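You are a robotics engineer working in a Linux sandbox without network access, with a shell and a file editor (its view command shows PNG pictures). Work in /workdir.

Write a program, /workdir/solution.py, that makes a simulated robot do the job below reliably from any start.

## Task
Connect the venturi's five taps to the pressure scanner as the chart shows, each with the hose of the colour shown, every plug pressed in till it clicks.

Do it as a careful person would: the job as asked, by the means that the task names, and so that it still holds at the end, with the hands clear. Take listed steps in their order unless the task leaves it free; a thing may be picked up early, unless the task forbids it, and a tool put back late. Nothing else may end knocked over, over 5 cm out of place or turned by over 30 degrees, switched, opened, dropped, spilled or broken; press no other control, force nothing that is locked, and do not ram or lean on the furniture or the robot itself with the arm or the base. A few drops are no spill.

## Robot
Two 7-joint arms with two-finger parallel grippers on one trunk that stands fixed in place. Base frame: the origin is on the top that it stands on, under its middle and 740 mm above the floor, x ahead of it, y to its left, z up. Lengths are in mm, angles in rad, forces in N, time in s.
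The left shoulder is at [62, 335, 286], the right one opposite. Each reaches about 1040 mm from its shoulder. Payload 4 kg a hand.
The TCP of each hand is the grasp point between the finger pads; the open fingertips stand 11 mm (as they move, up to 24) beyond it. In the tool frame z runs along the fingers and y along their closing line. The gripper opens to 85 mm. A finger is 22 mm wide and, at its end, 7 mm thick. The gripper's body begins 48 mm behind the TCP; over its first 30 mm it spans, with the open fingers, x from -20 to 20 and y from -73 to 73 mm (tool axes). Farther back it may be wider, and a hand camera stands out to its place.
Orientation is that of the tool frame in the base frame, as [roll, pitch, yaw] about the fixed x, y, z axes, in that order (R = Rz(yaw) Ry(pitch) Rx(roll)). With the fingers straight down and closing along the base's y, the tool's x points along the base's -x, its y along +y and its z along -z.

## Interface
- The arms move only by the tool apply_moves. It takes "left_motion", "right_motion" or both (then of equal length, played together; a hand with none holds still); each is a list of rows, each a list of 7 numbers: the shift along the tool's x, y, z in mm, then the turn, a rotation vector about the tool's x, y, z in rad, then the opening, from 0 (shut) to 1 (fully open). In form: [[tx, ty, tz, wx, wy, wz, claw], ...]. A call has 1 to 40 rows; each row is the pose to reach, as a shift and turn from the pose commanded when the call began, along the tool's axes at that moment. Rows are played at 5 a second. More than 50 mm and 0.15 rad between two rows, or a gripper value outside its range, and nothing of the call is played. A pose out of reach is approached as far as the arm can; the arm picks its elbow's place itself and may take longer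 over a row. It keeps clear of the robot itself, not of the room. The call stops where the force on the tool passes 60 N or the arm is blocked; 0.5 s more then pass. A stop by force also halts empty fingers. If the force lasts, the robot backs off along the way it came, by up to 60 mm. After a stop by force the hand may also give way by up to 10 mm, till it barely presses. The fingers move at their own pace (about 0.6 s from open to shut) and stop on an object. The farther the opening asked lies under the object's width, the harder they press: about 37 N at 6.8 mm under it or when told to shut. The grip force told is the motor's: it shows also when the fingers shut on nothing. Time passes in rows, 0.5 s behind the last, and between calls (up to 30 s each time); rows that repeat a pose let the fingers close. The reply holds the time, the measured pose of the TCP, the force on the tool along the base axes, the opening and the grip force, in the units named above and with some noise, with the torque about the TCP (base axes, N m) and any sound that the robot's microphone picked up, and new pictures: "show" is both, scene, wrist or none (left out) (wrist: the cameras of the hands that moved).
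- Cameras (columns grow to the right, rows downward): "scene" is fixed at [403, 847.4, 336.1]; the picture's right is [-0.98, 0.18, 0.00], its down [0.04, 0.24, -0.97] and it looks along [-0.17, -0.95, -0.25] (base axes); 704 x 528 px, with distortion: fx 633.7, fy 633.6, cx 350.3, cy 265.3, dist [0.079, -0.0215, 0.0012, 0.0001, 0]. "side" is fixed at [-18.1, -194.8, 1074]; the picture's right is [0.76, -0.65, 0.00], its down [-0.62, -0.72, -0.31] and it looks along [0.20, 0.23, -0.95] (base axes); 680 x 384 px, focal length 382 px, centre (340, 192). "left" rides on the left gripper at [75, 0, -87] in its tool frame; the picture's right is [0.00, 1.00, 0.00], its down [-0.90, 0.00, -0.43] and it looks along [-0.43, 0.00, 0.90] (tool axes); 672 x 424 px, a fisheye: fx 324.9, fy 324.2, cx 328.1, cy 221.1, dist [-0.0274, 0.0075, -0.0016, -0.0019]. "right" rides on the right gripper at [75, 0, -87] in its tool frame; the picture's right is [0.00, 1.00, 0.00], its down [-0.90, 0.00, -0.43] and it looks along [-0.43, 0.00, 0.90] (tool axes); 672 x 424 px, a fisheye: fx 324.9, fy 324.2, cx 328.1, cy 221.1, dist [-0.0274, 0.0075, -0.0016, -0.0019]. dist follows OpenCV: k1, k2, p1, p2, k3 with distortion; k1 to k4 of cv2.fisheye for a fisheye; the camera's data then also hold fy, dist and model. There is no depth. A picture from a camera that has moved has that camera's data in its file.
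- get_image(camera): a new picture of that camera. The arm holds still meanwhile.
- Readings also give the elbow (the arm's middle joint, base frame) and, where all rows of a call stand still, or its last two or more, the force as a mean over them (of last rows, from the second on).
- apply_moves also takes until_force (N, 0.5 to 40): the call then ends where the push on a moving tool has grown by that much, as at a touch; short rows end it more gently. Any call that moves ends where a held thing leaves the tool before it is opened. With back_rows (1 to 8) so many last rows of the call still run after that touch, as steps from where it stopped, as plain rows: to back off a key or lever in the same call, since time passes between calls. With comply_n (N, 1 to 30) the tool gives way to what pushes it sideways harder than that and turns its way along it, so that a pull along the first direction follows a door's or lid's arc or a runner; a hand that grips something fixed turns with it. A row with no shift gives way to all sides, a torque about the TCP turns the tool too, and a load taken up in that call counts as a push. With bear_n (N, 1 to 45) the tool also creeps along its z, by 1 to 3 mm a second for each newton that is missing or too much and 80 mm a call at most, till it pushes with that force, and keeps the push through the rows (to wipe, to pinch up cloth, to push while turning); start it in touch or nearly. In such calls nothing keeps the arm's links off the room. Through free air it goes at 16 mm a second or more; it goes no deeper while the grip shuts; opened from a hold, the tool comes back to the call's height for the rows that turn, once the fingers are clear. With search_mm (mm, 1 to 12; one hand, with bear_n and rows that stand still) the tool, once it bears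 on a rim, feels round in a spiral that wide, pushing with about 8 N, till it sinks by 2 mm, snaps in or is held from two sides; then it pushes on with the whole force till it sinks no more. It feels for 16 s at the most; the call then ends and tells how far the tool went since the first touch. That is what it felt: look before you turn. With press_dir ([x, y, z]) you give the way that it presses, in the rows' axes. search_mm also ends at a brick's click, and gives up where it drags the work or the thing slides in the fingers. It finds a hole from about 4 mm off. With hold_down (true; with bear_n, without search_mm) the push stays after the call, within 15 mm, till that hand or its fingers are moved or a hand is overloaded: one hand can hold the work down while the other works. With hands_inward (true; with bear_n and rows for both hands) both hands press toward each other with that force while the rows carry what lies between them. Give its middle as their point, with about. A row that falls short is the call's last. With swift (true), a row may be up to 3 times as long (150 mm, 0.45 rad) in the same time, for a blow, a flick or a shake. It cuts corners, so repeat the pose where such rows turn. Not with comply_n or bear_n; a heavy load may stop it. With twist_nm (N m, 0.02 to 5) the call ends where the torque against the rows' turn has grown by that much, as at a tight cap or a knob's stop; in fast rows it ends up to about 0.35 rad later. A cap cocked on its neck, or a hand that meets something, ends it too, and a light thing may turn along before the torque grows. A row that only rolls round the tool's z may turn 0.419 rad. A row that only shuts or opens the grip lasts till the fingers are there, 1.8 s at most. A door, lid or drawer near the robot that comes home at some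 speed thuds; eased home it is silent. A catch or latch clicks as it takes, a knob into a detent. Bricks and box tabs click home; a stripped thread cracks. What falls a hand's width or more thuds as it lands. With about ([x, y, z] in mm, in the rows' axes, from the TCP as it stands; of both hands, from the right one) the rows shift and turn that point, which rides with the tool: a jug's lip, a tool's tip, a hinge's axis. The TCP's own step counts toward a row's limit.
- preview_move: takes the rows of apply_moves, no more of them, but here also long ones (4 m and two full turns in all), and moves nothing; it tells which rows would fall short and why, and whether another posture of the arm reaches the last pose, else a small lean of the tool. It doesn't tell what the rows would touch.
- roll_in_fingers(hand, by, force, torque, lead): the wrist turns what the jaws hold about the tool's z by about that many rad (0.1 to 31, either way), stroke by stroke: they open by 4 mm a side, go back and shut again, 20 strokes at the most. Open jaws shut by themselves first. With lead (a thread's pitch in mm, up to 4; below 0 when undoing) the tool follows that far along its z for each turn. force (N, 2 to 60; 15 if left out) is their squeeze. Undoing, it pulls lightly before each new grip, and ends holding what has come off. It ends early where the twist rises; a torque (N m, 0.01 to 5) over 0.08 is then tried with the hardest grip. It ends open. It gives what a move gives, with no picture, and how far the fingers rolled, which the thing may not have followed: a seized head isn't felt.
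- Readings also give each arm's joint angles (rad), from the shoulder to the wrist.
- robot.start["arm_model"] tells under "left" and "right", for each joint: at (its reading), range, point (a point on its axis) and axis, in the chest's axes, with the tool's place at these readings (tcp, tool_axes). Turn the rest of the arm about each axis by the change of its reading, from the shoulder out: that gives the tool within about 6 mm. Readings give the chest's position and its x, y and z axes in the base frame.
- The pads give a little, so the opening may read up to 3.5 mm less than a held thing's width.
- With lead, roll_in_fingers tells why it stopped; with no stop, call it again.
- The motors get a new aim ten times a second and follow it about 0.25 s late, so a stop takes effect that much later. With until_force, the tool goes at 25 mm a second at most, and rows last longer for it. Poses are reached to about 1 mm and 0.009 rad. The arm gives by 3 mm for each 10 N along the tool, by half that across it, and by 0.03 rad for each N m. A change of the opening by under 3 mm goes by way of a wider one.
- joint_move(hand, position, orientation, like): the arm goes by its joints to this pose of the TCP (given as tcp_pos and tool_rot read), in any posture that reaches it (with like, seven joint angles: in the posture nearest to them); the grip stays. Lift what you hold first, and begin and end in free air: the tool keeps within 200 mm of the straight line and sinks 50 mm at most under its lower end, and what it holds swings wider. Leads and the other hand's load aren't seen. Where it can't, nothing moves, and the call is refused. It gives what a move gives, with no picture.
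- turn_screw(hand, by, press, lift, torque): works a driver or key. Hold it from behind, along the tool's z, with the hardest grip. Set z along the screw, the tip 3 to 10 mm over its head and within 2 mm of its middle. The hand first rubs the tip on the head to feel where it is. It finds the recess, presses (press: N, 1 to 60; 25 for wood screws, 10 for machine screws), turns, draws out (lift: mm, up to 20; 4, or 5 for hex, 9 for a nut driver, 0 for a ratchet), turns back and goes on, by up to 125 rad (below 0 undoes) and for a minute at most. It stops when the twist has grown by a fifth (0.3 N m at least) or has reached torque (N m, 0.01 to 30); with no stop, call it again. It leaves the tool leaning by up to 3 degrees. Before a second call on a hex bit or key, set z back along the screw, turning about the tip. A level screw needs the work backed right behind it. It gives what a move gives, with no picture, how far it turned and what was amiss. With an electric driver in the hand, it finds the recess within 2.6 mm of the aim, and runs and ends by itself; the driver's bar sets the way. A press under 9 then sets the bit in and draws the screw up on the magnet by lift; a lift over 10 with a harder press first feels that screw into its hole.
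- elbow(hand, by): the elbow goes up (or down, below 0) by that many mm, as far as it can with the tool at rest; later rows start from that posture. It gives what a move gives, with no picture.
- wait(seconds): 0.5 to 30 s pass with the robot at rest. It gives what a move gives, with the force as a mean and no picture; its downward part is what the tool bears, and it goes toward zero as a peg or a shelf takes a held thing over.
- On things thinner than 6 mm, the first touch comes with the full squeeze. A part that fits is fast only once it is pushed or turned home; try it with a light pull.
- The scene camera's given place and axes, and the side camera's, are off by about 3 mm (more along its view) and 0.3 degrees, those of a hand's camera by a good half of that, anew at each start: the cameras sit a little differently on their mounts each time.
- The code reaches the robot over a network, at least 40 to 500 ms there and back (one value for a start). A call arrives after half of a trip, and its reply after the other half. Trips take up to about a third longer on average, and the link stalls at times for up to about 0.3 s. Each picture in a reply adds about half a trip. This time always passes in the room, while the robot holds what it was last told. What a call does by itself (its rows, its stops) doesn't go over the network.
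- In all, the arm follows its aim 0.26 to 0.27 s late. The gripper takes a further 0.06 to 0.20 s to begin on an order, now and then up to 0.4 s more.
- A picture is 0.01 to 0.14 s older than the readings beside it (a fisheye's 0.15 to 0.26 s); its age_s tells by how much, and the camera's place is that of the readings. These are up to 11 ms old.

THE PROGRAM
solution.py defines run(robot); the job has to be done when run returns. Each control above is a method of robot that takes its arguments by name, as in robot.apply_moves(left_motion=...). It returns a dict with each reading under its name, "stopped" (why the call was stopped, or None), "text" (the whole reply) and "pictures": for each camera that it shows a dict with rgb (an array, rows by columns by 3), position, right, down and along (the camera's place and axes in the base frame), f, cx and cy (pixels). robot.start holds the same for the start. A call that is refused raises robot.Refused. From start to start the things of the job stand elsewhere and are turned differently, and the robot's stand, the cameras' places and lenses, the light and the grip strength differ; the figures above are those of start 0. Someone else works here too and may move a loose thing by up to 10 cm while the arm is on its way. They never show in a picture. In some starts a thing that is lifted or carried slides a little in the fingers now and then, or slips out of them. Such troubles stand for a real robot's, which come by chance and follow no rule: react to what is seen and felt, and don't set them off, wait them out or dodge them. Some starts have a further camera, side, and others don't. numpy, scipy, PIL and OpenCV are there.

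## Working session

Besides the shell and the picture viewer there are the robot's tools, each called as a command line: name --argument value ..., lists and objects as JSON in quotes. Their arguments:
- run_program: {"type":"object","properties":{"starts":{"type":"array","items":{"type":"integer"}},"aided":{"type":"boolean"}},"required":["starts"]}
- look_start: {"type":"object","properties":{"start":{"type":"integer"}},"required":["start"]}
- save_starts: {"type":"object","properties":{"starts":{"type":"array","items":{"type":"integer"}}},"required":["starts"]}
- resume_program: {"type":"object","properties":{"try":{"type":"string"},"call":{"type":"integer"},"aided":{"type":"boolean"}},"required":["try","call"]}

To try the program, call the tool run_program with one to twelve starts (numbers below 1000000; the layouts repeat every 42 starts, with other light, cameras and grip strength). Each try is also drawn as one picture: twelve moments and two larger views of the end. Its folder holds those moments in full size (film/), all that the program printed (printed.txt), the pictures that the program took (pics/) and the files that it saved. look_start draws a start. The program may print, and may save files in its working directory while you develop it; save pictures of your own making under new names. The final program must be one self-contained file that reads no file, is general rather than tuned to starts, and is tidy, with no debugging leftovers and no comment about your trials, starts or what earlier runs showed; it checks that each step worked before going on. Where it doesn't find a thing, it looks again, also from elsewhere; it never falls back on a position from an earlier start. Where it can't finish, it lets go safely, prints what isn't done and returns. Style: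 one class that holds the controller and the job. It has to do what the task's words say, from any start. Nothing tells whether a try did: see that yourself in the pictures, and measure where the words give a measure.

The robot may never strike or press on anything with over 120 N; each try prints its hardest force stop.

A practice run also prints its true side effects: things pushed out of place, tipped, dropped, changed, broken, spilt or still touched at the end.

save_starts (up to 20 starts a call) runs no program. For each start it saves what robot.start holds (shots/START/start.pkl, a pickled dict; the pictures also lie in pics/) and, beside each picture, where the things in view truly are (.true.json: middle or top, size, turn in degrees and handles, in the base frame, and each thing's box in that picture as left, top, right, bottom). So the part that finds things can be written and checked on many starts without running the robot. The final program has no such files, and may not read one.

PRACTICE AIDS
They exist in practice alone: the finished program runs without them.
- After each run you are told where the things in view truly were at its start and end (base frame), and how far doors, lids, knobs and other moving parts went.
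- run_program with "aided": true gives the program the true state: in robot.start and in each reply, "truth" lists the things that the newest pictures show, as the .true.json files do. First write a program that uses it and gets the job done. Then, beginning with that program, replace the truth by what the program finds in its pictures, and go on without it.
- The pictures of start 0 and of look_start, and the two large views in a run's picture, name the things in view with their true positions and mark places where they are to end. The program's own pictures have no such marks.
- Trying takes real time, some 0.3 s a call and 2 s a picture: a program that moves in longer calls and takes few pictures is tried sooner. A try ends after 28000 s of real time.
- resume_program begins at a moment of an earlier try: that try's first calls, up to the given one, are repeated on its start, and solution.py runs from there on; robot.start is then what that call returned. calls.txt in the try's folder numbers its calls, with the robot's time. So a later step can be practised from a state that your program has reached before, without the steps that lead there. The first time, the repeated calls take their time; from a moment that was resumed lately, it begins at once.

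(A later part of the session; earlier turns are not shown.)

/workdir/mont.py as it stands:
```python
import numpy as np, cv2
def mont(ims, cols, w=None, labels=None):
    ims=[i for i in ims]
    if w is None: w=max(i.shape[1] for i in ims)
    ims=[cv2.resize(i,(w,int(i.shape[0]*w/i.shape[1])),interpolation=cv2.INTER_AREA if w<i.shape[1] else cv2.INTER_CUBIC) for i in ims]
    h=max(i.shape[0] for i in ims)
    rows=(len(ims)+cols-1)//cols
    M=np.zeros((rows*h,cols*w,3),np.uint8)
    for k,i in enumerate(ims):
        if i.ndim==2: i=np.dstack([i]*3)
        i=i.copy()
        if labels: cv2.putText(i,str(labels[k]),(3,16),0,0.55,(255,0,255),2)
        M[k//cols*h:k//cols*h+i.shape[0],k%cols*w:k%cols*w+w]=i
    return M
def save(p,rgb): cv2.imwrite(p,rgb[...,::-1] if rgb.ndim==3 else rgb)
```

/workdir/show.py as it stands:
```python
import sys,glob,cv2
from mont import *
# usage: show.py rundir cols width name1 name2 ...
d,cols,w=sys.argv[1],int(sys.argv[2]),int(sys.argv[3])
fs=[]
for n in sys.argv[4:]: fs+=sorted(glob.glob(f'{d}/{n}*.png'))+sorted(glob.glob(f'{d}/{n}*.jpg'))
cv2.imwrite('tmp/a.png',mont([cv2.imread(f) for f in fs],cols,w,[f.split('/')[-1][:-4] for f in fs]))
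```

View /workdir/tmp/a.png

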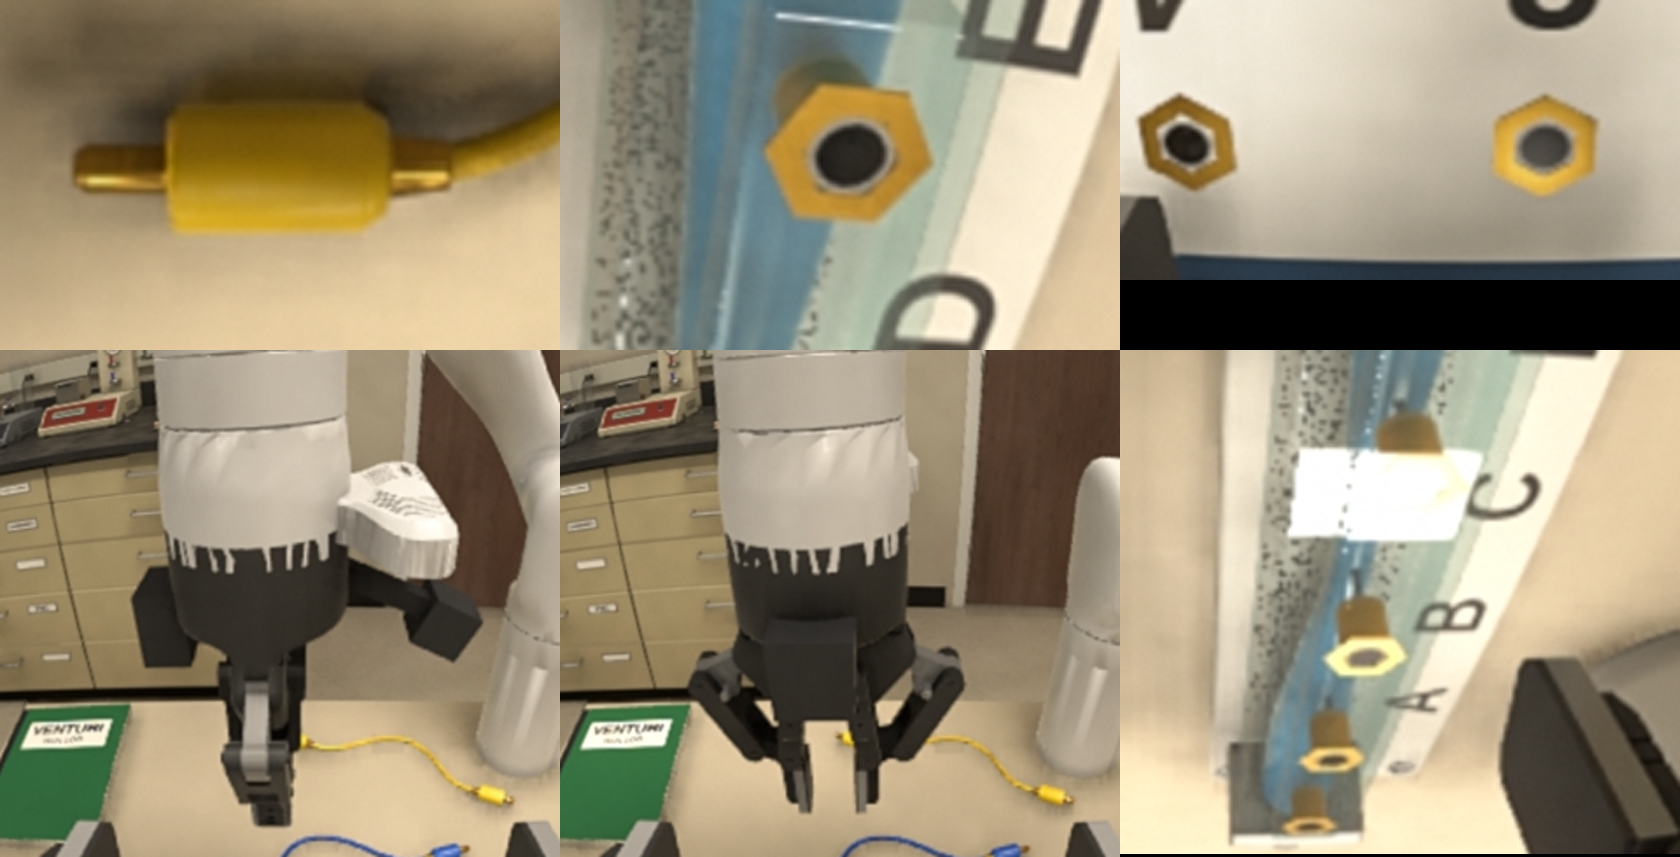

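```bash
cd /workdir; cat > base.py <<'E'
import numpy as np, cv2, json, glob
from scipy.spatial.transform import Rotation as Rot
np.set_printoptions(precision=2,suppress=True,linewidth=160)
def unit(v):
    v=np.asarray(v,float); return v/np.linalg.norm(v,axis=-1,keepdims=True)
def frame(z,x):
    z=unit(z);x=np.array(x,float);x=unit(x-z*(x@z))
    return np.c_[x,np.cross(z,x),z]
class View:
    def __init__(s,d):
        s.rgb=np.ascontiguousarray(d['rgb']); s.pos=np.array(d['position'],float)
        s.R=np.array([d['right'],d['down'],d['along']],float).T
        s.f=np.array([d['f'],d.get('fy',d['f'])]); s.c=np.array([d['cx'],d['cy']]); s.model=d.get('model'); s.k=np.array(d.get('dist',[0]*5),float)
    def project(s,P):
        q=(np.asarray(P,float)-s.pos)@s.R
        if s.model=='fisheye':
            r=np.hypot(q[...,0],q[...,1])+1e-9; t=np.arctan2(r,q[...,2]); t2=t*t;k=s.k
            d=t*(1+t2*(k[0]+t2*(k[1]+t2*(k[2]+t2*k[3]))))
            return q[...,:2]*(d/r)[...,None]*s.f+s.c
        x=q[...,0]/q[...,2];y=q[...,1]/q[...,2];r2=x*x+y*y;k=s.k
        m=1+r2*(k[0]+r2*(k[1]+r2*k[4]))
        return np.stack([x*m+2*k[2]*x*y+k[3]*(r2+2*x*x),y*m+k[2]*(r2+2*y*y)+2*k[3]*x*y],-1)*s.f+s.c
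    def ray(s,uv):
        m=(np.asarray(uv,float)-s.c)/s.f; d=np.linalg.norm(m,axis=-1)+1e-9;k=s.k
        t=d.copy()
        for _ in range(8):
            t2=t*t; t=d/(1+t2*(k[0]+t2*(k[1]+t2*(k[2]+t2*k[3]))))
        return np.concatenate([m*(np.sin(t)/d)[...,None],np.cos(t)[...,None]],-1)@s.R.T
    def on(s,uv,n,c):
        r=s.ray(uv); n=np.array(n,float); return s.pos+r*((c-s.pos@n)/(r@n))[...,None]
def load(p):
    p=glob.glob(p+'*.png')[0][:-4]
    d=json.load(open(p+'.json')); d['rgb']=cv2.imread(p+'.png')[...,::-1]; return View(d)
def tri(obs):
    A=np.zeros((3,3));b=np.zeros(3)
    for v,uv in obs:
        r=v.ray(uv);M=np.eye(3)-np.outer(r,r);A+=M;b+=M@v.pos
    return np.linalg.solve(A,b)
def ortho(v,o,ex,ey,nx,ny):
    g=np.array(o,float)+np.arange(nx)[None,:,None]*np.array(ex,float)+np.arange(ny)[:,None,None]*np.array(ey,float)
    uv=v.project(g).astype(np.float32); return cv2.remap(v.rgb,uv[...,0],uv[...,1],cv2.INTER_LINEAR)
E
python3 -c "
from base import *
from mont import *
d='runs/003_start0/pics/'
v4,v7,v9,v12,v14,v21,v30,v34=[load(d+n) for n in '004 007 009 012 014 021 030 034'.split()]
p5=tri([(v4,(221,156)),(v7,(158,214)),(v9,(123,247)),(v12,(111.5,116))]);print(p5)
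print(v7.on([(158,214),(245,213),(347,213),(445,213),(524,214)],[0,0,1],p5[2]))
e=tri([(v4,(214,30)),(v12,(433,104))]);print(e)
print(v4.on([(214,30),(274,24),(403,24),(462,33)],[0,0,1],e[2]))
P=v21.on([(281,268),(308,268),(371,268),(389,268),(420,253),(450,222),(490,186),(530,161),(560,155),(590,172),(607,205),(620,232),(637,244)],[0,0,1],8)
print(P[:4],np.linalg.norm(np.diff(P,axis=0),axis=1),np.linalg.norm(np.diff(P[2:],axis=0),axis=1).sum())
print(np.linalg.norm(np.diff(v21.on([(295,261),(295,274.5),(340,249),(340,286.5),(410,254),(413,264)],[0,0,1],8),axis=0),axis=1))
def grid(im):
    im=im.copy()
    for i in range(0,im.shape[1],60): im[:,i]=(im[:,i]*0.5+[0,127,127])
    for i in range(0,im.shape[0],60): im[i]=(im[i]*0.5+[0,127,127])
    return im
a=grid(ortho(v30,[312+100,-100,200+200],[-1/3,0,0],[0,0,-1/3],660,720))
b=grid(ortho(v34,[312+100,-100,200+200],[-1/3,0,0],[0,0,-1/3],660,720))
c=grid(ortho(v14,[400,440,50],[0,-2/3,0],[-2/3,0,0],660,720))
save('tmp/a.png',np.hstack([a,b,c]))
"
```

```text
[326.47  99.31  49.16]
[[326.56  99.29  49.16]
 [326.39 154.74  49.16]
 [326.57 210.22  49.16]
 [326.4  265.64  49.16]
 [326.64 321.19  49.16]]
[205.74  99.92  50.67]
[[206.07 100.06  50.67]
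 [206.49 154.7   50.67]
 [204.9  265.74  50.67]
 [205.97 321.62  50.67]]
[[ 331.41 -346.2     8.  ]
 [ 320.79 -341.75    8.  ]
 [ 296.42 -331.03    8.  ]
 [ 289.34 -327.78    8.  ]] [11.52 26.62  7.79 14.7  18.32 22.61 21.86 17.47 23.97 26.98 27.35 28.38] 209.4299731150891
[ 6.91 22.91 19.12 33.46  5.45]
```

View /workdir/tmp/a.png

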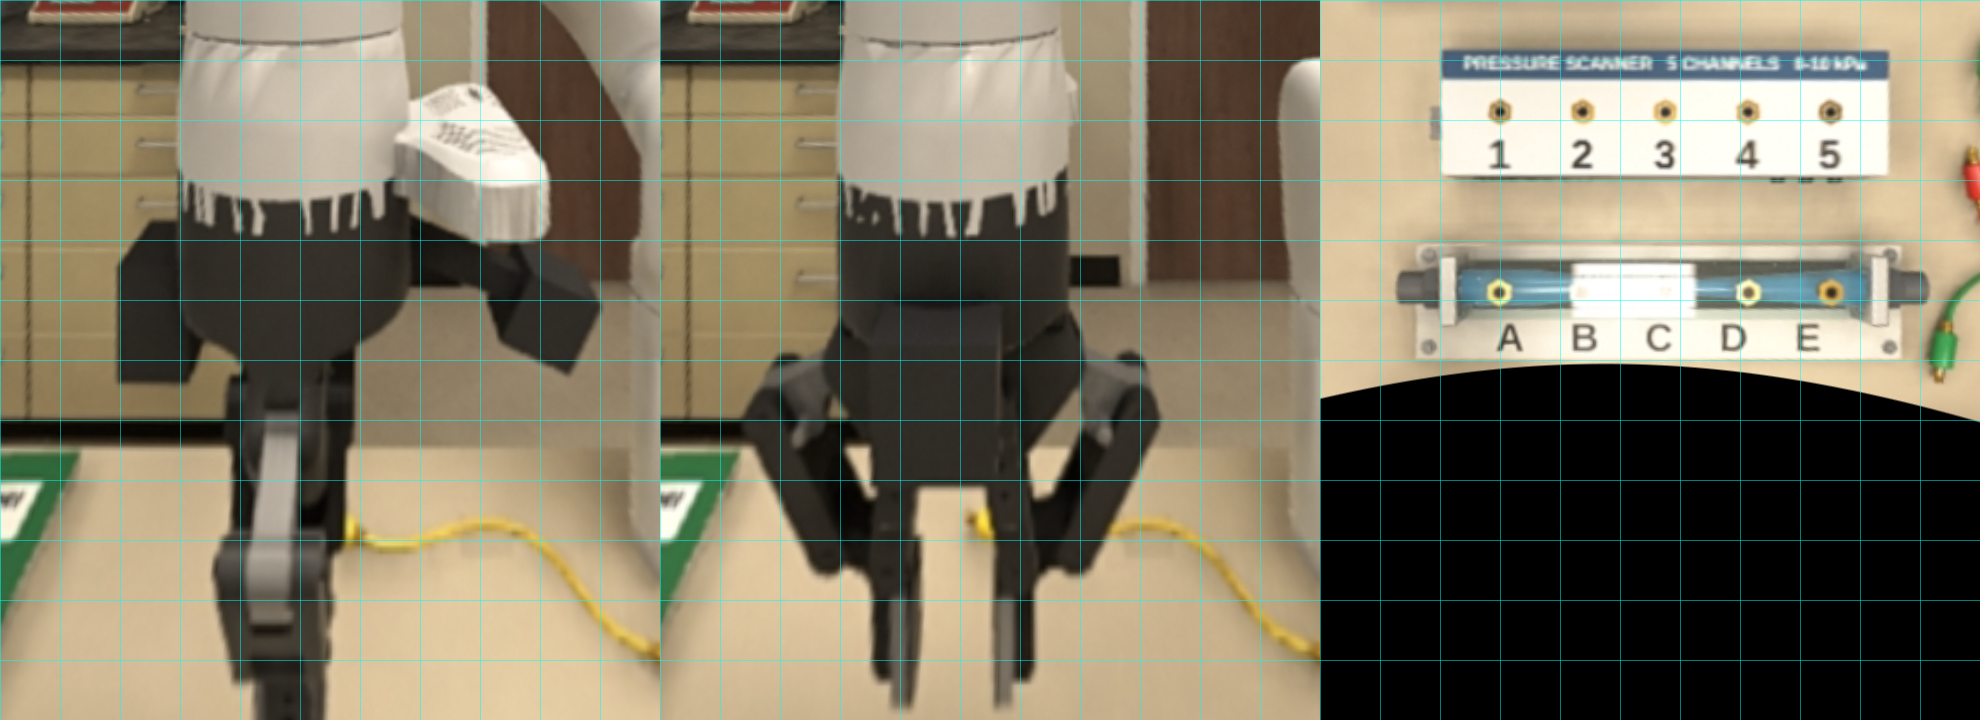

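```bash
cd /workdir; cat >> base.py <<'E'
def rotv(v): return Rot.from_rotvec(v).as_matrix()
Z=np.array([0,0,1.])
def hdg(deg): return np.array([np.cos(np.radians(deg)),np.sin(np.radians(deg)),0])
class Ex:
    def __init__(s,robot):
        s.robot=robot; s.r=robot.start; s.cmd={h:s.pose(h) for h in('left','right')}; s.g={h:(0 if s.r[h+'_grasp_force']>5 else min(1,s.r[h+'_grip_width']/85)) for h in s.cmd}
    def pose(s,h): return np.array(s.r[h+'_tcp_pos'],float),Rot.from_euler('xyz',s.r[h+'_tool_rot']).as_matrix()
    def log(s,h,tag=''):
        r=s.r
        print(tag,r['clock'],h,r[h+'_tcp_pos'],'F',r[h+'_force'],'w',r[h+'_grip_width'],r[h+'_grasp_force'],'q',r[h+'_joint angles'],r['stopped'],[l for l in r['text'].split('\n') if not l.startswith(('left_','right_','chest','clock','truth'))])
    def jm(s,h,p,R,like=None):
        kw={} if like is None else dict(like=list(map(float,like)))
        s.r=s.robot.joint_move(hand=h,position=list(map(float,p)),orientation=list(Rot.from_matrix(R).as_euler('xyz')),**kw); s.cmd[h]=(np.array(p,float),R); s.log(h,'jm')
    def mv(s,h,p=None,R=None,g=None,step=30,turn=0.12,hold=0,**kw):
        p0,R0=s.cmd[h]; p=p0 if p is None else np.array(p,float); R=R0 if R is None else R
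        if g is not None: s.g[h]=g
        d=R0.T@(p-p0); w=Rot.from_matrix(R0.T@R).as_rotvec()
        n=int(max(1,np.ceil(np.linalg.norm(d)/step),np.ceil(np.linalg.norm(w)/turn)))
        rows=[[*(d*k/n),*(w*k/n),s.g[h]] for k in list(range(1,n+1))+[n]*hold]
        s.r=s.robot.apply_moves(**{h+'_motion':[[float(x) for x in r] for r in rows]},**kw)
        s.cmd[h]=(p,R) if not (s.r['stopped'] or 'bear_n' in kw) else s.pose(h)
        s.log(h,'mv')
    def pic(s,c,col=None):
        r=s.robot.get_image(camera=c)
        if col: print([(t['centre'],t.get('yaw'),t.get('tilt')) for t in r.get('truth',[]) if t['name'].startswith(col+' hose')])
        return View(r['pictures'][c])
def grasp_frame(a,lean,phi):
    # a: plug axis; lean: direction (perp. to a) where the wrist is ; camera on the tip side
    z=np.cos(phi)*a-np.sin(phi)*lean
    return frame(z,a)
E
cat > solution.py <<'E'
import sys; sys.path.insert(0,'/workdir')
from base import *
def run(robot):
    e=Ex(robot); phi=np.radians(42)
    e.mv('left',[500,100,380])
    c=np.array([162,-183,8.]); a=hdg(194)
    R=grasp_frame(a,Z,phi); 
    body=c-6*a
    tcp=body-R[:,2]*19+Z*4
    e.jm('right',tcp+[60,0,150],R)
    e.mv('right',tcp-R[:,2]*50,g=0.45); e.pic('right','blue')
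    e.mv('right',tcp,until_force=8); e.pic('right','blue')
    e.mv('right',g=0,hold=4); e.pic('right','blue'); e.pic('scene')
    off=R.T@(c+19*a-e.pose('right')[0]); print('tip',off)
    e.mv('right',tcp+[100,0,150]); e.pic('scene','blue')
    e.mv('right',[350,-120,300]); e.pic('scene','blue')
    R2=grasp_frame(-Z,hdg(-90),phi)
    e.mv('right',[350,-100,300],frame(-Z,hdg(-130)))
    e.mv('right',[330,-30,250],R2); e.pic('scene','blue'); e.pic('right','blue'); e.pic('scene','blue');e.pic('scene','blue')
    robot.wait(seconds=3); e.pic('scene','blue');e.pic('scene','blue')
    hole=np.array([206.3,155,50.5])
    e.mv('right',hole+Z*100-R2@off)
    e.mv('right',hole+Z*6-R2@off); e.pic('scene','blue'); e.pic('right','blue')
    e.mv('right',hole-Z*14-R2@off,step=1,until_force=6); e.pic('right','blue')
    e.mv('right',hold=10,bear_n=20,search_mm=4,press_dir=list(R2.T@-Z)); e.pic('right','blue')
    e.mv('right',g=0.45,hold=3)
    e.mv('right',e.cmd['right'][0]-R2[:,2]*80); e.pic('right','blue');e.pic('scene','blue')
E
```

```text
(no output)
```

run_program --starts '[0]' --aided true

```text
start 0: the program ran to its end; ended at 48 s after 34 calls; force stops 0; side effects: none; picture: runs/004_start0/film.png
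truly, at the start (base frame, mm): red pressure hose middle [180.0, -68.0, 9.0]; red hose plug middle [63.0, -62.0, 8.0], turned -80.0 degrees; red hose plug middle [287.0, -23.0, 8.0], turned -80.0 degrees; yellow pressure hose middle [197.0, -320.0, 4.0]; yellow hose plug middle [102.0, -252.0, 8.0], turned -113.0 degrees; yellow hose plug middle [312.0, -340.0, 8.0], turned -113.0 degrees; green pressure hose middle [260.0, -43.0, 4.0]; green hose plug middle [152.0, 2.0, 8.0], turned -99.0 degrees; green hose plug middle [377.0, -35.0, 8.0], turned -99.0 degrees; blue pressure hose middle [280.0, -181.0, 4.0]; blue hose plug middle [162.0, -183.0, 8.0], turned -76.0 degrees; blue hose plug middle [383.0, -127.0, 8.0], turned -76.0 degrees; white pressure hose middle [294.0, -114.0, 4.0]; white hose plug middle [177.0, -103.0, 8.0], turned -82.0 degrees; white hose plug middle [403.0, -72.0, 8.0], turned -82.0 degrees; hose chart middle [532.0, 223.0, 133.0], turned -86.0 degrees
truly, at the end (base frame, mm): red pressure hose middle [180.0, -68.0, 9.0]; red hose plug middle [63.0, -62.0, 8.0], turned -80.0 degrees; red hose plug middle [287.0, -23.0, 8.0], turned -80.0 degrees; yellow pressure hose middle [197.0, -320.0, 4.0]; yellow hose plug middle [102.0, -252.0, 8.0], turned -113.0 degrees; yellow hose plug middle [312.0, -340.0, 8.0], turned -113.0 degrees; green pressure hose middle [260.0, -43.0, 4.0]; green hose plug middle [152.0, 2.0, 8.0], turned -99.0 degrees; green hose plug middle [377.0, -35.0, 8.0], turned -99.0 degrees; blue pressure hose middle [264.0, 186.0, 52.0]; blue hose plug middle [170.0, 151.0, 20.0], turned -36.0 degrees; blue hose plug middle [375.0, 234.0, 55.0], turned -85.0 degrees; white pressure hose middle [294.0, -114.0, 4.0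]; white hose plug middle [177.0, -103.0, 8.0], turned -82.0 degrees; white hose plug middle [403.0, -72.0, 8.0], turned -82.0 degrees; hose chart middle [532.0, 223.0, 133.0], turned -86.0 degrees
.0, 205.0], 1.0, 1), ([396.0, 35.0, 71.0], -114.0, 9)]
[([316.0, -25.0, 205.0], 1.0, 1), ([396.0, 35.0, 71.0], -114.0, 9)]
mv 27.5 right [191.7, 124.6, 163.0] F [0.0, 0.0, -0.9] w 15.8 36.9 q [1.035, 0.365, -0.063, 2.351, -2.251, 0.379, -0.471] None ["right joints allow a turn about the tool's z of: [3.316, -3.84]"]
mv 28.9 right [191.6, 127.8, 77.5] F [-2.5, -0.7, 16.4] w 15.8 36.9 q [1.178, 0.665, 0.131, 2.419, -2.541, 0.742, -0.143] None ["right joints allow a turn about the tool's z of: [3.491, -3.665]"]
[([192.0, 144.0, 59.0], 1.0, 6), ([379.0, 234.0, 49.0], -121.0, 53)]
[([192.0, 144.0, 59.0], 1.0, 6), ([379.0, 234.0, 49.0], -121.0, 53)]
mv 31.2 right [191.6, 130.0, 76.4] F [-0.1, -1.3, 2.5] w 15.8 37.4 q [1.175, 0.679, 0.134, 2.421, -2.541, 0.77, -0.133] stopped in row 7 (right hand): the force on the tool changed by as much as was asked; the commanded pose now lies on the row's line, as far along as the tool got ["right joints allow a turn about the tool's z of: [3.491, -3.665]", "stopped in row 7 (right hand): the force on the tool changed by as much as was asked; the commanded pose now lies on the row's line, as far along as the tool got"]
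[([191.0, 146.0, 59.0], 1.0, 12), ([381.0, 233.0, 48.0], -118.0, 53)]
mv 42.5 right [179.5, 128.5, 67.7] F [-1.0, -1.6, 1.7] w 15.8 36.7 q [1.213, 0.728, 0.159, 2.456, -2.587, 0.871, -0.047] stopped in row 11 (right hand): it sank and bears again, or is held from two sides; the commanded pose is now the measured one ["right joints allow a turn about the tool's z of: [3.665, -3.316]", 'the right tool went since the first touch: [-11.8, -1.8, -8.6]', 'stopped in row 11 (right hand): it sank and bears again, or is held from two sides; the commanded pose is now the measured one']
[([180.0, 145.0, 50.0], 3.0, 15), ([374.0, 227.0, 54.0], -110.0, 63)]
mv 44.5 right [177.3, 129.7, 67.7] F [-4.0, 0.5, -0.4] w 39.2 0.0 q [1.215, 0.73, 0.155, 2.454, -2.585, 0.873, -0.049] None ["right joints allow a turn about the tool's z of: [3.665, -3.316]"]
mv 47.7 right [181.0, 83.1, 121.6] F [0.9, -0.8, -0.1] w 38.7 0.1 q [0.487, 0.634, -0.7, 2.532, -3.058, 0.574, 0.606] None ['right hand out of reach, approached as far as the arm can: row 3 (row 3: joint 4, 5 at its end (1 is at the shoulder); short by 10.0 mm and 0.0 rad)', "right joints allow a turn about the tool's z of: [3.665, -2.793]"]
[([170.0, 151.0, 20.0], -36.0, 49), ([375.0, 234.0, 55.0], -85.0, 83)]
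[([170.0, 151.0, 20.0], -36.0, 49), ([375.0, 234.0, 55.0], -85.0, 83)]
```

```bash
cd /workdir; sed 's/"right joints allow[^"]*"//' runs/004_start0/printed.txt | cut -c1-330 | head -20; ls runs/004_start0/pics | grep png | tr '\n' ' '; python3 show.py runs/004_start0/pics 4 500 00[1-9] 0[1-9]
```

```text
mv 1.4 left [500.1, 99.6, 380.4] F [0.0, -0.5, -0.1] w 85.5 0.1 q [0.264, 0.482, -0.408, 1.031, 0.185, 1.66, 2.529] None ["left joints allow a turn about the tool's z of: [0.698, -6.283]"]
jm 4.4 right [241.4, -178.0, 174.9] F [0.6, 0.0, 1.2] w 85.1 0.1 q [1.119, 0.883, 1.077, 1.826, -0.489, 1.759, -2.639] None []
mv 6.0 right [217.2, -170.0, 58.4] F [0.4, 0.2, 0.1] w 38.2 0.0 q [1.108, 1.094, 0.942, 1.92, -0.686, 1.539, -2.58] None []
[([162.0, -183.0, 8.0], -76.0, 90), ([383.0, -127.0, 8.0], -76.0, 90)]
mv 8.8 right [180.9, -178.3, 25.4] F [0.9, 0.6, -0.3] w 38.2 0.0 q [1.134, 1.141, 0.894, 2.032, -0.763, 1.426, -2.525] None []
[([162.0, -183.0, 8.0], -76.0, 90), ([383.0, -127.0, 8.0], -76.0, 90)]
mv 10.9 right [181.1, -178.3, 25.4] F [0.0, -0.4, -0.4] w 15.8 36.6 q [1.134, 1.141, 0.895, 2.032, -0.763, 1.426, -2.525] None []
[([162.0, -183.0, 8.0], -76.0, 90), ([383.0, -127.0, 8.0], -76.0, 90)]
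tip [12.94  0.06 40.38]
mv 13.3 right [281.4, -177.9, 174.9] F [0.2, 0.5, -0.6] w 15.8 36.7 q [1.033, 0.922, 1.044, 1.695, -0.485, 1.812, -2.648] None []
[([262.0, -183.0, 158.0], -76.0, 90), ([426.0, -137.0, 16.0], -72.0, 37)]
mv 15.3 right [335.7, -132.4, 273.6] F [0.1, -0.1, -0.2] w 15.8 36.9 q [0.778, 0.745, 0.59, 1.3, -0.351, 2.051, -3.063] None ['right hand out of reach, approached as far as the arm can: row 5 (row 5: joint 6, 7 at its end (1 is at the shoulder); short by 7.0 mm and 0.0 rad)', ]
[([317.0, -137.0, 257.0], -76.0, 90), ([418.0, -137.0, 62.0], -94.0, 15)]
mv 17.9 right [334.9, -112.2, 274.0] F [0.2, -0.6, -0.4] w 15.8 37.2 q [1.11, 0.14, 0.513, 1.834, -0.079, 1.18, -2.838] None []
mv 20.7 right [315.4, -41.8, 223.9] F [-0.3, -0.3, -0.9] w 15.8 37.1 q [0.431, 0.169, 0.145, 2.307, -1.147, 0.808, -0.969] None []
[([316.0, -25.0, 204.0], 1.0, 1), ([402.0, 40.0, 76.0], -112.0, 9)]
[([315.0, -25.0, 204.0], 1.0, 1), ([404.0, 35.0, 75.0], -115.0, 10)]
[([315.0, -25.0, 204.0], 1.0, 1), ([404.0, 34.0, 75.0], -116.0, 9)]
[([316.0, -25.0, 205.0], 1.0, 1), ([402.0, 38.0, 75.0], -114.0, 9)]
[([316.0, -25.0, 205.0], 1.0, 1), ([396.0, 35.0, 71.0], -114.0, 9)]
000_left.png 000_right.png 000_scene.png 000_side.png 005_right.png 007_right.png 009_right.png 011_scene.png 013_scene.png 015_scene.png 019_scene.png 020_right.png 021_scene.png 022_scene.png 024_scene.png 025_scene.png 028_scene.png 029_right.png 031_right.png 034_right.png 038_right.png 039_scene.png 
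```

View /workdir/tmp/a.png

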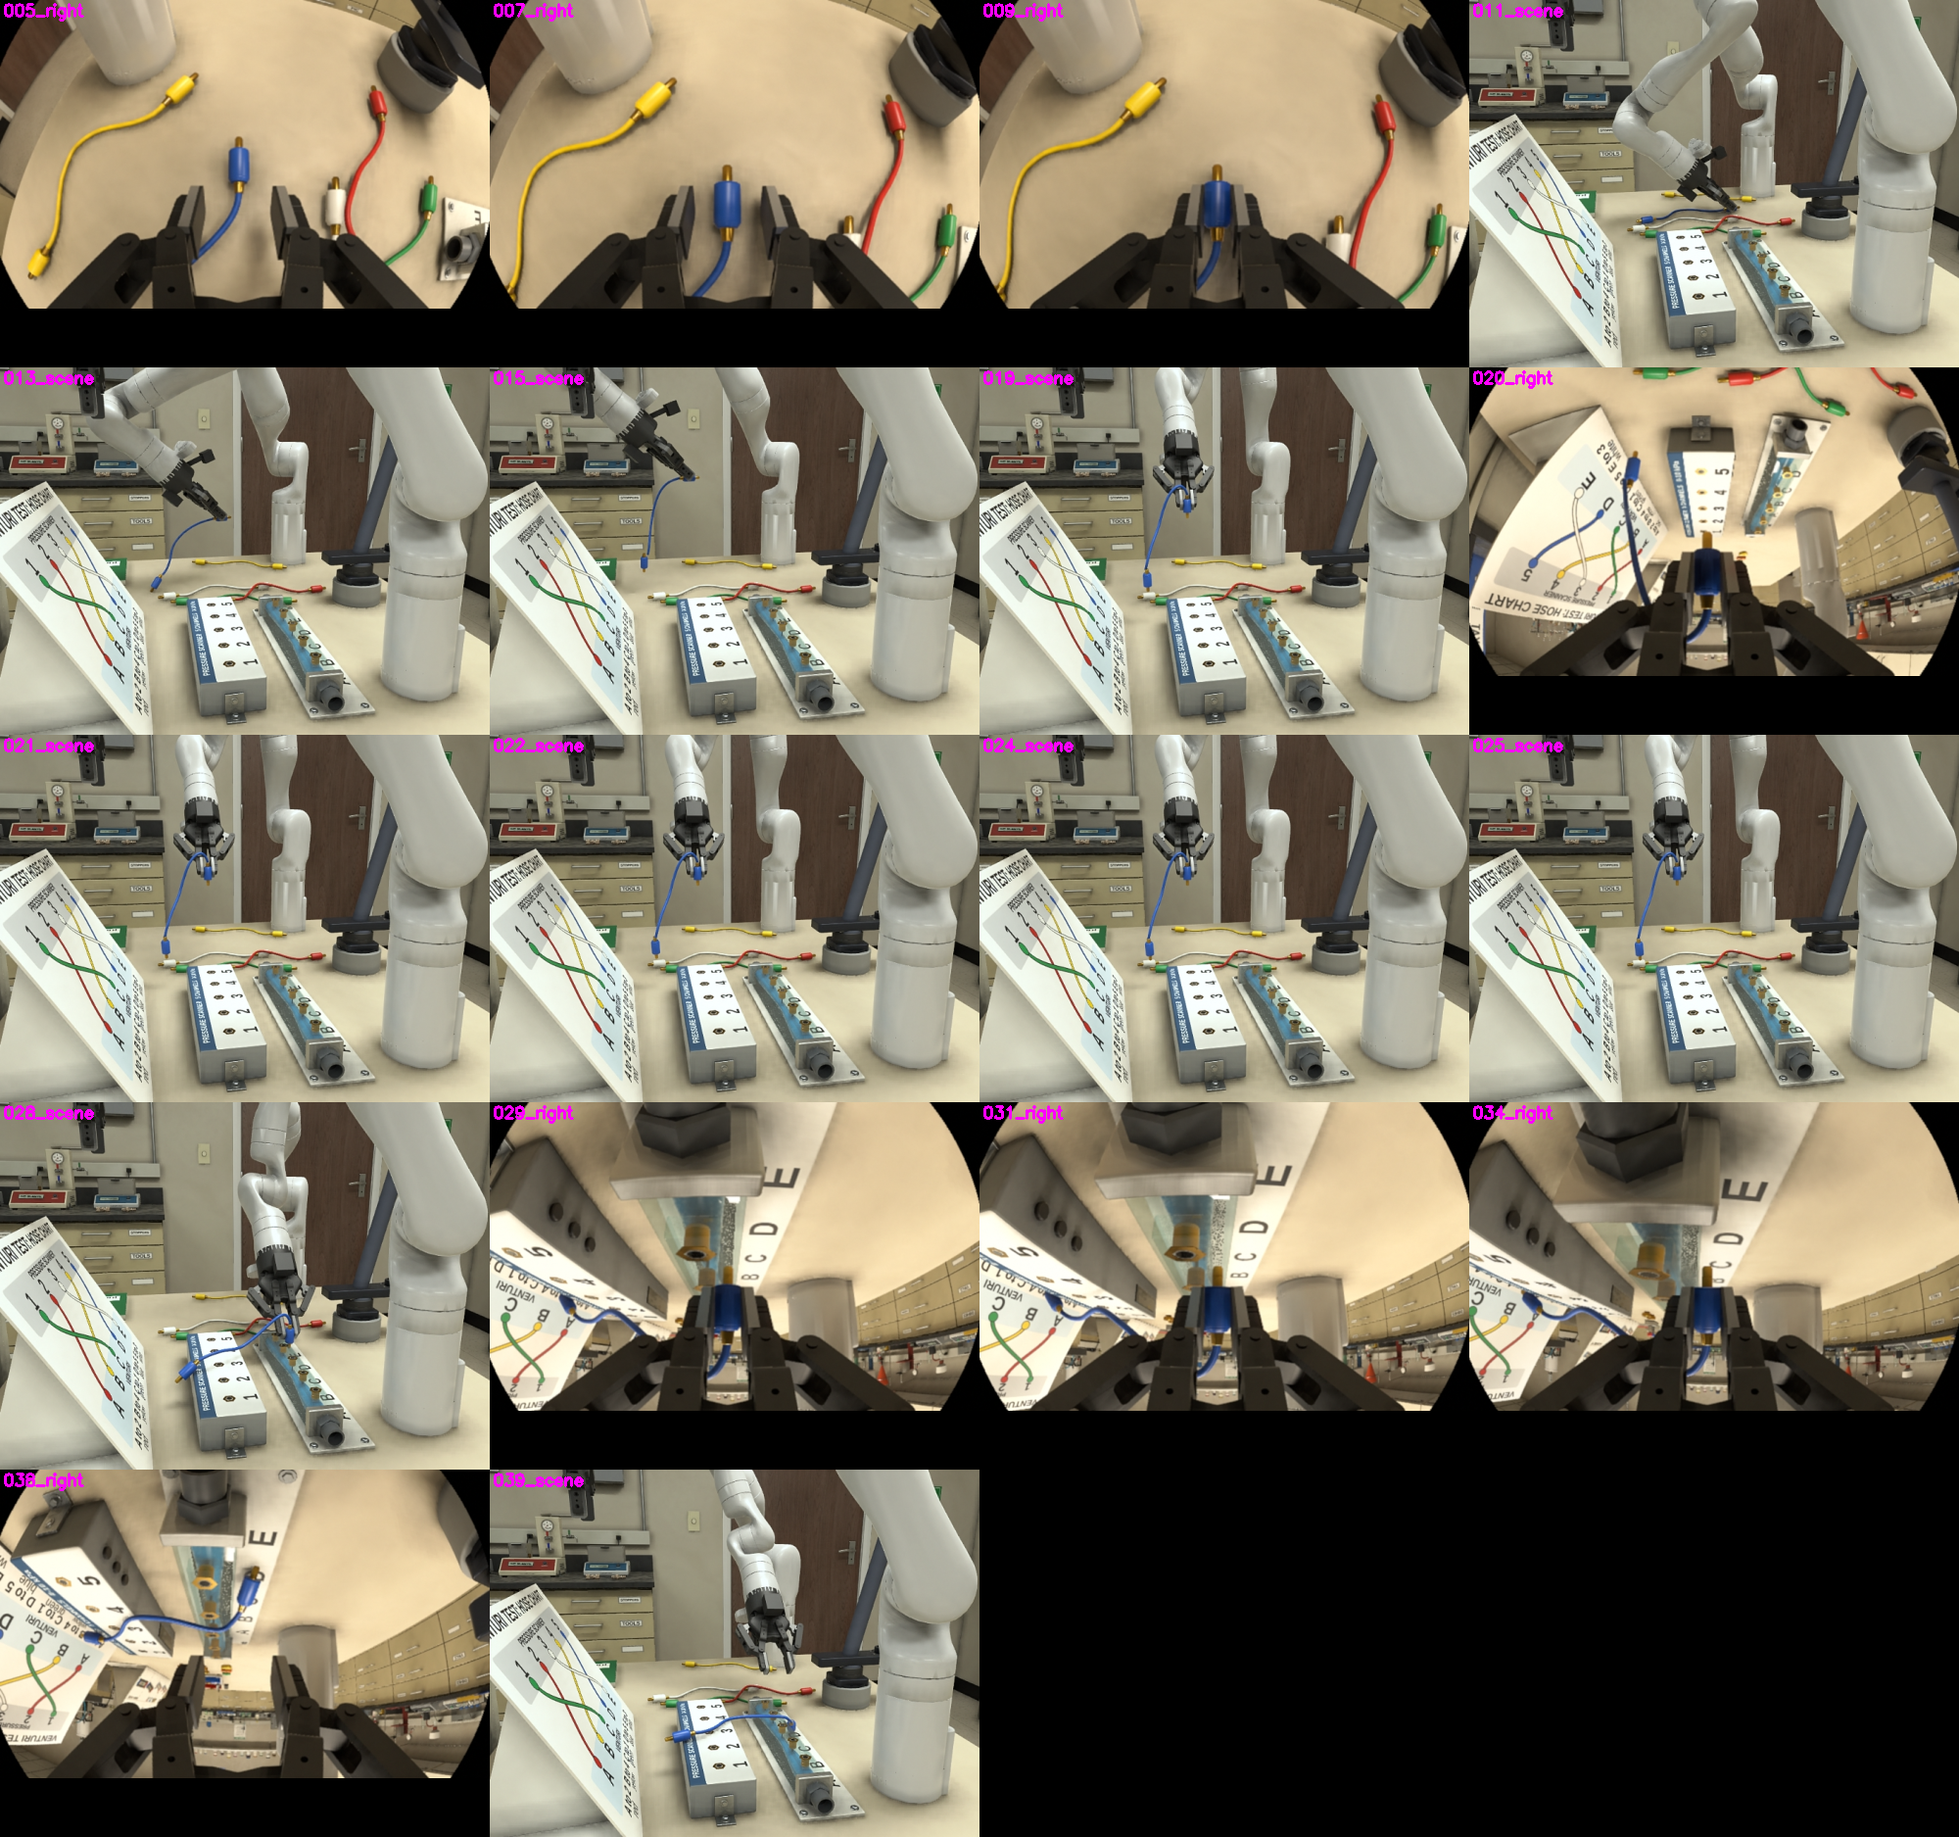

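```bash
cd /workdir; python3 - <<'E'
s=open('base.py').read()
s=s.replace("s.cmd[h]=(p,R) if not (s.r['stopped'] or 'bear_n' in kw) else s.pose(h)","s.cmd[h]=s.pose(h)")
s=s.replace("('left_','right_','chest','clock','truth')","('left_','right_','chest','clock','truth','stopped','left joints','right joints')")
s=s.replace("r['stopped'],[l","(r['stopped'] or '')[:90],[l")
s+='''
import sys
def quiet():
    sys.stdout=open('log.txt','w',buffering=1)
'''
open('base.py','w').write(s)
E
cat > solution.py <<'E'
import sys; sys.path.insert(0,'/workdir')
from base import *
def run(robot):
    quiet()
    e=Ex(robot); phi=np.radians(42); off=np.array([12.94,0.06,40.38])
    R2=grasp_frame(-Z,hdg(-90),phi)
    hole=np.array([206.3,265.5,50.5])
    e.mv('right',hole+Z*160-R2@off,R2)
    e.mv('right',hole+Z*20-R2@off,R2)
    e.mv('right',hole+Z*4-R2@off,R2); e.pic('right','blue')
    e.jm('left',[340,300,230],frame([-0.3,0,-1],[-1,0,0])); e.pic('left','blue')
    for k in range(12):
        e.mv('right',e.pose('right')[0]-Z*2,hold=2)
        if e.r['right_force'][2]>25: break
    e.pic('right','blue');e.pic('left','blue')
    for k in range(6):
        e.mv('right',e.pose('right')[0]+Z*1.5,hold=2)
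        if e.r['right_force'][2]<-3: break
    e.mv('right',g=0.45,hold=3)
    e.mv('right',e.cmd['right'][0]-R2[:,2]*80); e.pic('right','blue');e.pic('scene','blue');e.pic('left','blue')
E
cat runs/004_start0/calls.txt | sed -n 18,24p
```

```text
18 21.1 s get_image
19 21.3 s get_image
20 24.9 s wait
21 25.1 s get_image
22 25.2 s get_image
23 27.5 s apply_moves
24 28.9 s apply_moves
```

resume_program --try "runs/004_start0" --call 22 --aided true

```text
start 0: the program ran to its end; ended at 61 s after 31 calls; force stops 0; side effects: none; picture: runs/005_start0/film.png
truly, at the start (base frame, mm): red pressure hose middle [180.0, -68.0, 9.0]; red hose plug middle [63.0, -62.0, 8.0], turned -80.0 degrees; red hose plug middle [287.0, -23.0, 8.0], turned -80.0 degrees; yellow pressure hose middle [197.0, -320.0, 4.0]; yellow hose plug middle [102.0, -252.0, 8.0], turned -113.0 degrees; yellow hose plug middle [312.0, -340.0, 8.0], turned -113.0 degrees; green pressure hose middle [260.0, -43.0, 4.0]; green hose plug middle [152.0, 2.0, 8.0], turned -99.0 degrees; green hose plug middle [377.0, -35.0, 8.0], turned -99.0 degrees; blue pressure hose middle [280.0, -181.0, 4.0]; blue hose plug middle [162.0, -183.0, 8.0], turned -76.0 degrees; blue hose plug middle [383.0, -127.0, 8.0], turned -76.0 degrees; white pressure hose middle [294.0, -114.0, 4.0]; white hose plug middle [177.0, -103.0, 8.0], turned -82.0 degrees; white hose plug middle [403.0, -72.0, 8.0], turned -82.0 degrees; hose chart middle [532.0, 223.0, 133.0], turned -86.0 degrees
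truly, at the end (base frame, mm): red pressure hose middle [180.0, -68.0, 9.0]; red hose plug middle [63.0, -62.0, 8.0], turned -80.0 degrees; red hose plug middle [287.0, -23.0, 8.0], turned -80.0 degrees; yellow pressure hose middle [197.0, -320.0, 4.0]; yellow hose plug middle [102.0, -252.0, 8.0], turned -113.0 degrees; yellow hose plug middle [312.0, -340.0, 8.0], turned -113.0 degrees; green pressure hose middle [260.0, -43.0, 4.0]; green hose plug middle [152.0, 2.0, 8.0], turned -99.0 degrees; green hose plug middle [377.0, -35.0, 8.0], turned -99.0 degrees; blue pressure hose middle [266.0, 316.0, 69.0]; blue hose plug middle [205.0, 265.0, 57.0], turned 1.0 degrees; blue hose plug middle [328.0, 405.0, 15.0], turned -87.0 degrees; white pressure hose middle [294.0, -114.0, 4.0]; white hose plug middle [177.0, -103.0, 8.0], turned -82.0 degrees; white hose plug middle [403.0, -72.0, 8.0], turned -82.0 degrees; hose chart middle [532.0, 223.0, 133.0], turned -86.0 degrees
```

```bash
cd /workdir; d=$(ls -d runs/* | tail -1); sed 's/ q \[[^]]*\]//' $d/log.txt | cut -c1-250; python3 show.py $d/pics 4 500 00[1-9] 0[1-9]
```

```text
mv 28.2 right [205.7, 247.5, 250.5] F [-0.9, -0.5, -0.3] w 16.0 36.9  []
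mv 30.1 right [205.4, 247.3, 108.9] F [-0.6, 1.1, 0.0] w 16.0 36.5  []
mv 31.0 right [205.9, 247.9, 92.3] F [-1.3, -0.3, -0.1] w 16.0 36.7  []
[([206.0, 265.0, 73.0], 1.0, 1), ([324.0, 400.0, 16.0], -91.0, 36)]
jm 34.6 left [340.3, 299.7, 230.0] F [-1.1, 0.1, -0.2] w 85.5 0.1  []
[([206.0, 265.0, 74.0], 1.0, 1), ([324.0, 400.0, 16.0], -91.0, 36)]
mv 36.0 right [206.2, 247.8, 91.7] F [-0.2, 0.3, -0.1] w 16.0 36.9  []
mv 37.2 right [206.3, 247.9, 89.3] F [0.2, -0.7, -0.3] w 16.0 36.9  []
mv 38.5 right [206.2, 247.9, 87.7] F [0.5, 0.3, -1.0] w 16.0 37.0  []
mv 39.7 right [205.1, 248.2, 86.2] F [-3.1, 0.4, 2.5] w 16.0 36.3  []
mv 40.9 right [205.3, 248.2, 85.1] F [-2.4, 0.1, 3.0] w 16.0 37.1  []
mv 42.1 right [205.3, 248.5, 82.9] F [-2.6, -0.6, 3.1] w 16.0 36.6  []
mv 43.4 right [205.3, 248.4, 82.6] F [-2.5, -1.1, 5.1] w 16.0 37.0  []
mv 44.6 right [205.4, 248.1, 81.7] F [-2.9, -2.3, 7.6] w 16.0 36.6  []
mv 45.8 right [205.1, 248.2, 80.7] F [-3.4, -4.5, 9.8] w 16.0 36.7  []
mv 47.0 right [205.2, 248.5, 77.5] F [-2.8, -4.4, 9.0] w 16.0 36.7  ['heard: snap']
mv 48.2 right [205.2, 248.1, 76.5] F [-2.5, -3.0, 9.8] w 16.0 37.0  []
mv 49.5 right [205.1, 248.0, 76.5] F [-3.2, -3.5, 12.6] w 16.0 37.2  []
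[([205.0, 265.0, 57.0], 1.0, 2), ([328.0, 405.0, 15.0], -87.0, 40)]
[([205.0, 265.0, 57.0], 1.0, 2), ([328.0, 405.0, 15.0], -87.0, 40)]
mv 51.0 right [205.1, 248.0, 76.5] F [-4.4, -2.7, 10.7] w 16.0 36.7  []
mv 52.2 right [205.2, 248.1, 76.5] F [-3.3, -4.3, 9.5] w 16.0 36.6  []
mv 53.5 right [205.2, 248.2, 76.5] F [-3.0, -4.0, 6.1] w 16.0 36.4  []
mv 54.7 right [205.2, 248.2, 76.6] F [-2.6, -0.1, 2.2] w 16.0 36.3  []
mv 55.9 right [205.2, 248.2, 76.6] F [-2.5, 0.5, 1.0] w 16.0 36.6  []
mv 57.1 right [205.2, 248.3, 76.7] F [-2.9, 2.4, -1.9] w 16.0 37.2  []
mv 59.4 right [205.2, 248.2, 76.7] F [0.3, -0.7, 0.1] w 38.2 0.1  []
mv 60.6 right [206.1, 195.2, 137.6] F [0.1, -0.5, -0.1] w 38.2 0.1  []
[([205.0, 265.0, 57.0], 1.0, 2), ([328.0, 405.0, 15.0], -87.0, 40)]
[([205.0, 265.0, 57.0], 1.0, 2), ([328.0, 405.0, 15.0], -87.0, 40)]
[([205.0, 265.0, 57.0], 1.0, 2), ([328.0, 405.0, 15.0], -87.0, 40)]
```

View /workdir/tmp/a.png

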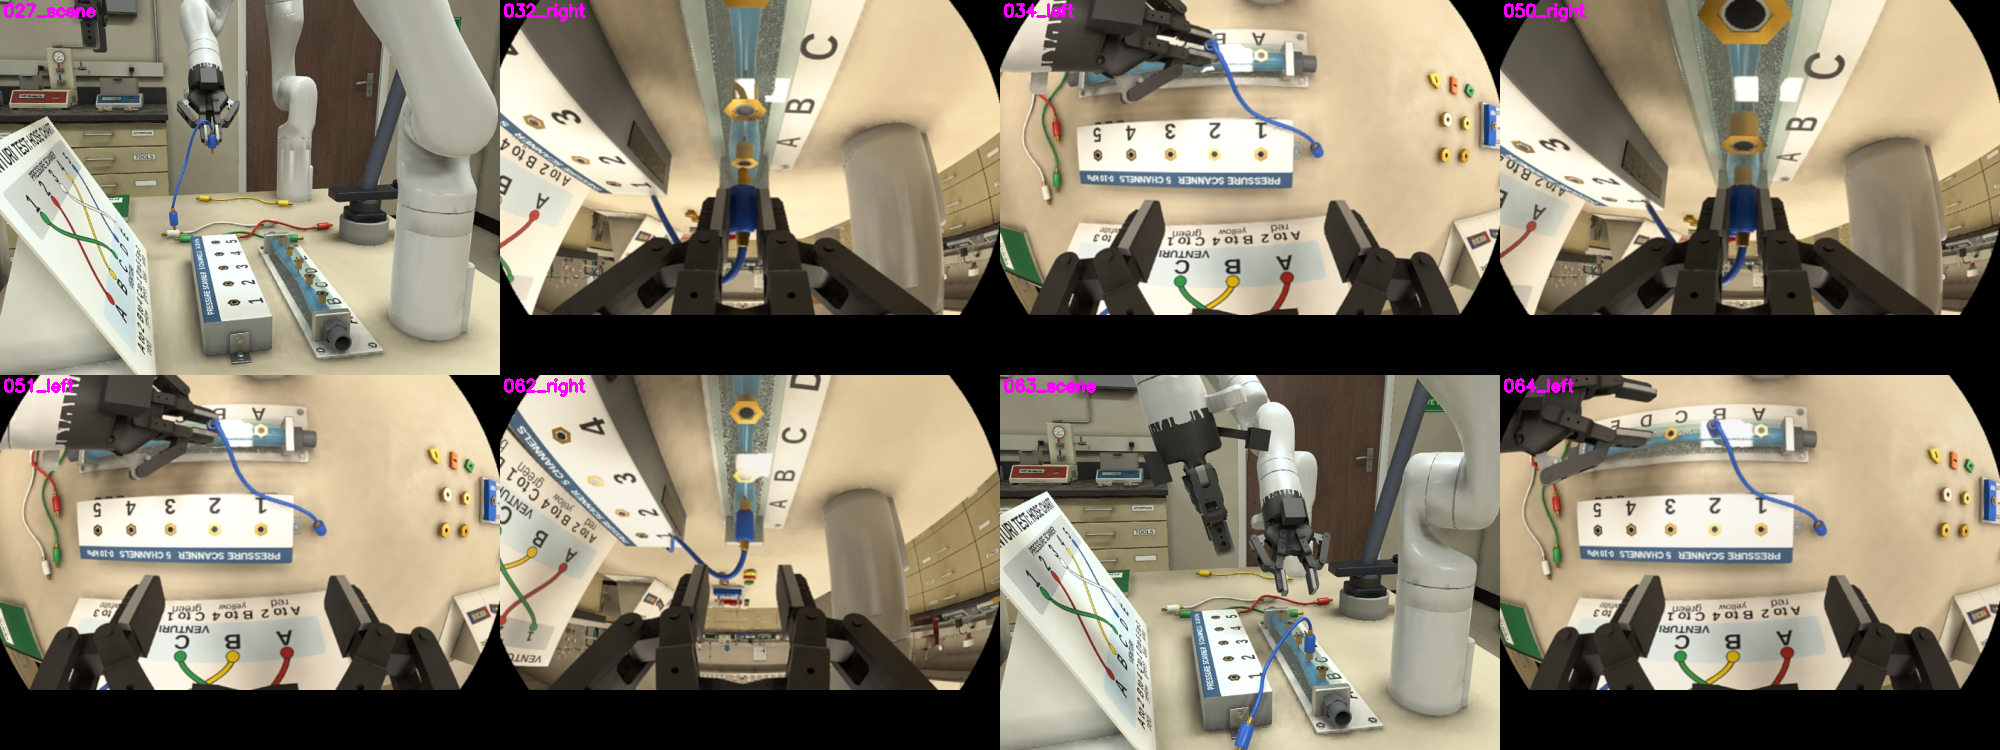

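```bash
cd /workdir; cat > solution.py <<'E'
import sys; sys.path.insert(0,'/workdir')
from base import *
def run(robot):
    quiet()
    e=Ex(robot); phi=np.radians(42); off=np.array([12.94,0.06,40.38])
    R2=grasp_frame(-Z,hdg(-90),phi)
    top=np.array([204.8,248.3,92.])
    for d in [(0,0),(1.5,0),(0,1.5),(0,-1.5),(2.3,0),(0,2.3),(0,-2.3),(3.2,0),(0,3.2),(0,-3.2)]:
        print('---',d)
        p=top+[*d,0]
        e.mv('right',p,R2);e.mv('right',p,R2)
        e.mv('right',p-Z*24,R2,step=1.0,until_force=14)
        if 'snap' not in e.r['text']:
            e.pic('right','blue')
            e.mv('right',hold=10,bear_n=16,search_mm=4,press_dir=list(R2.T@-Z))
        e.pic('right','blue')
        e.mv('right',e.pose('right')[0]+Z*30,step=1,until_force=38)
        if e.r['stopped']:
            e.mv('right',e.pose('right')[0]+Z*30,step=1,until_force=25)
        e.pic('right','blue')
        if e.r['right_grip_width']<10: break
E
cat runs/005_start0/calls.txt | sed -n 22,30p
```

```text
22 25.2 s get_image
23 28.2 s apply_moves
24 30.1 s apply_moves
25 31.0 s apply_moves
26 31.1 s get_image
27 34.6 s joint_move
28 34.7 s get_image
29 36.0 s apply_moves
30 37.2 s apply_moves
```

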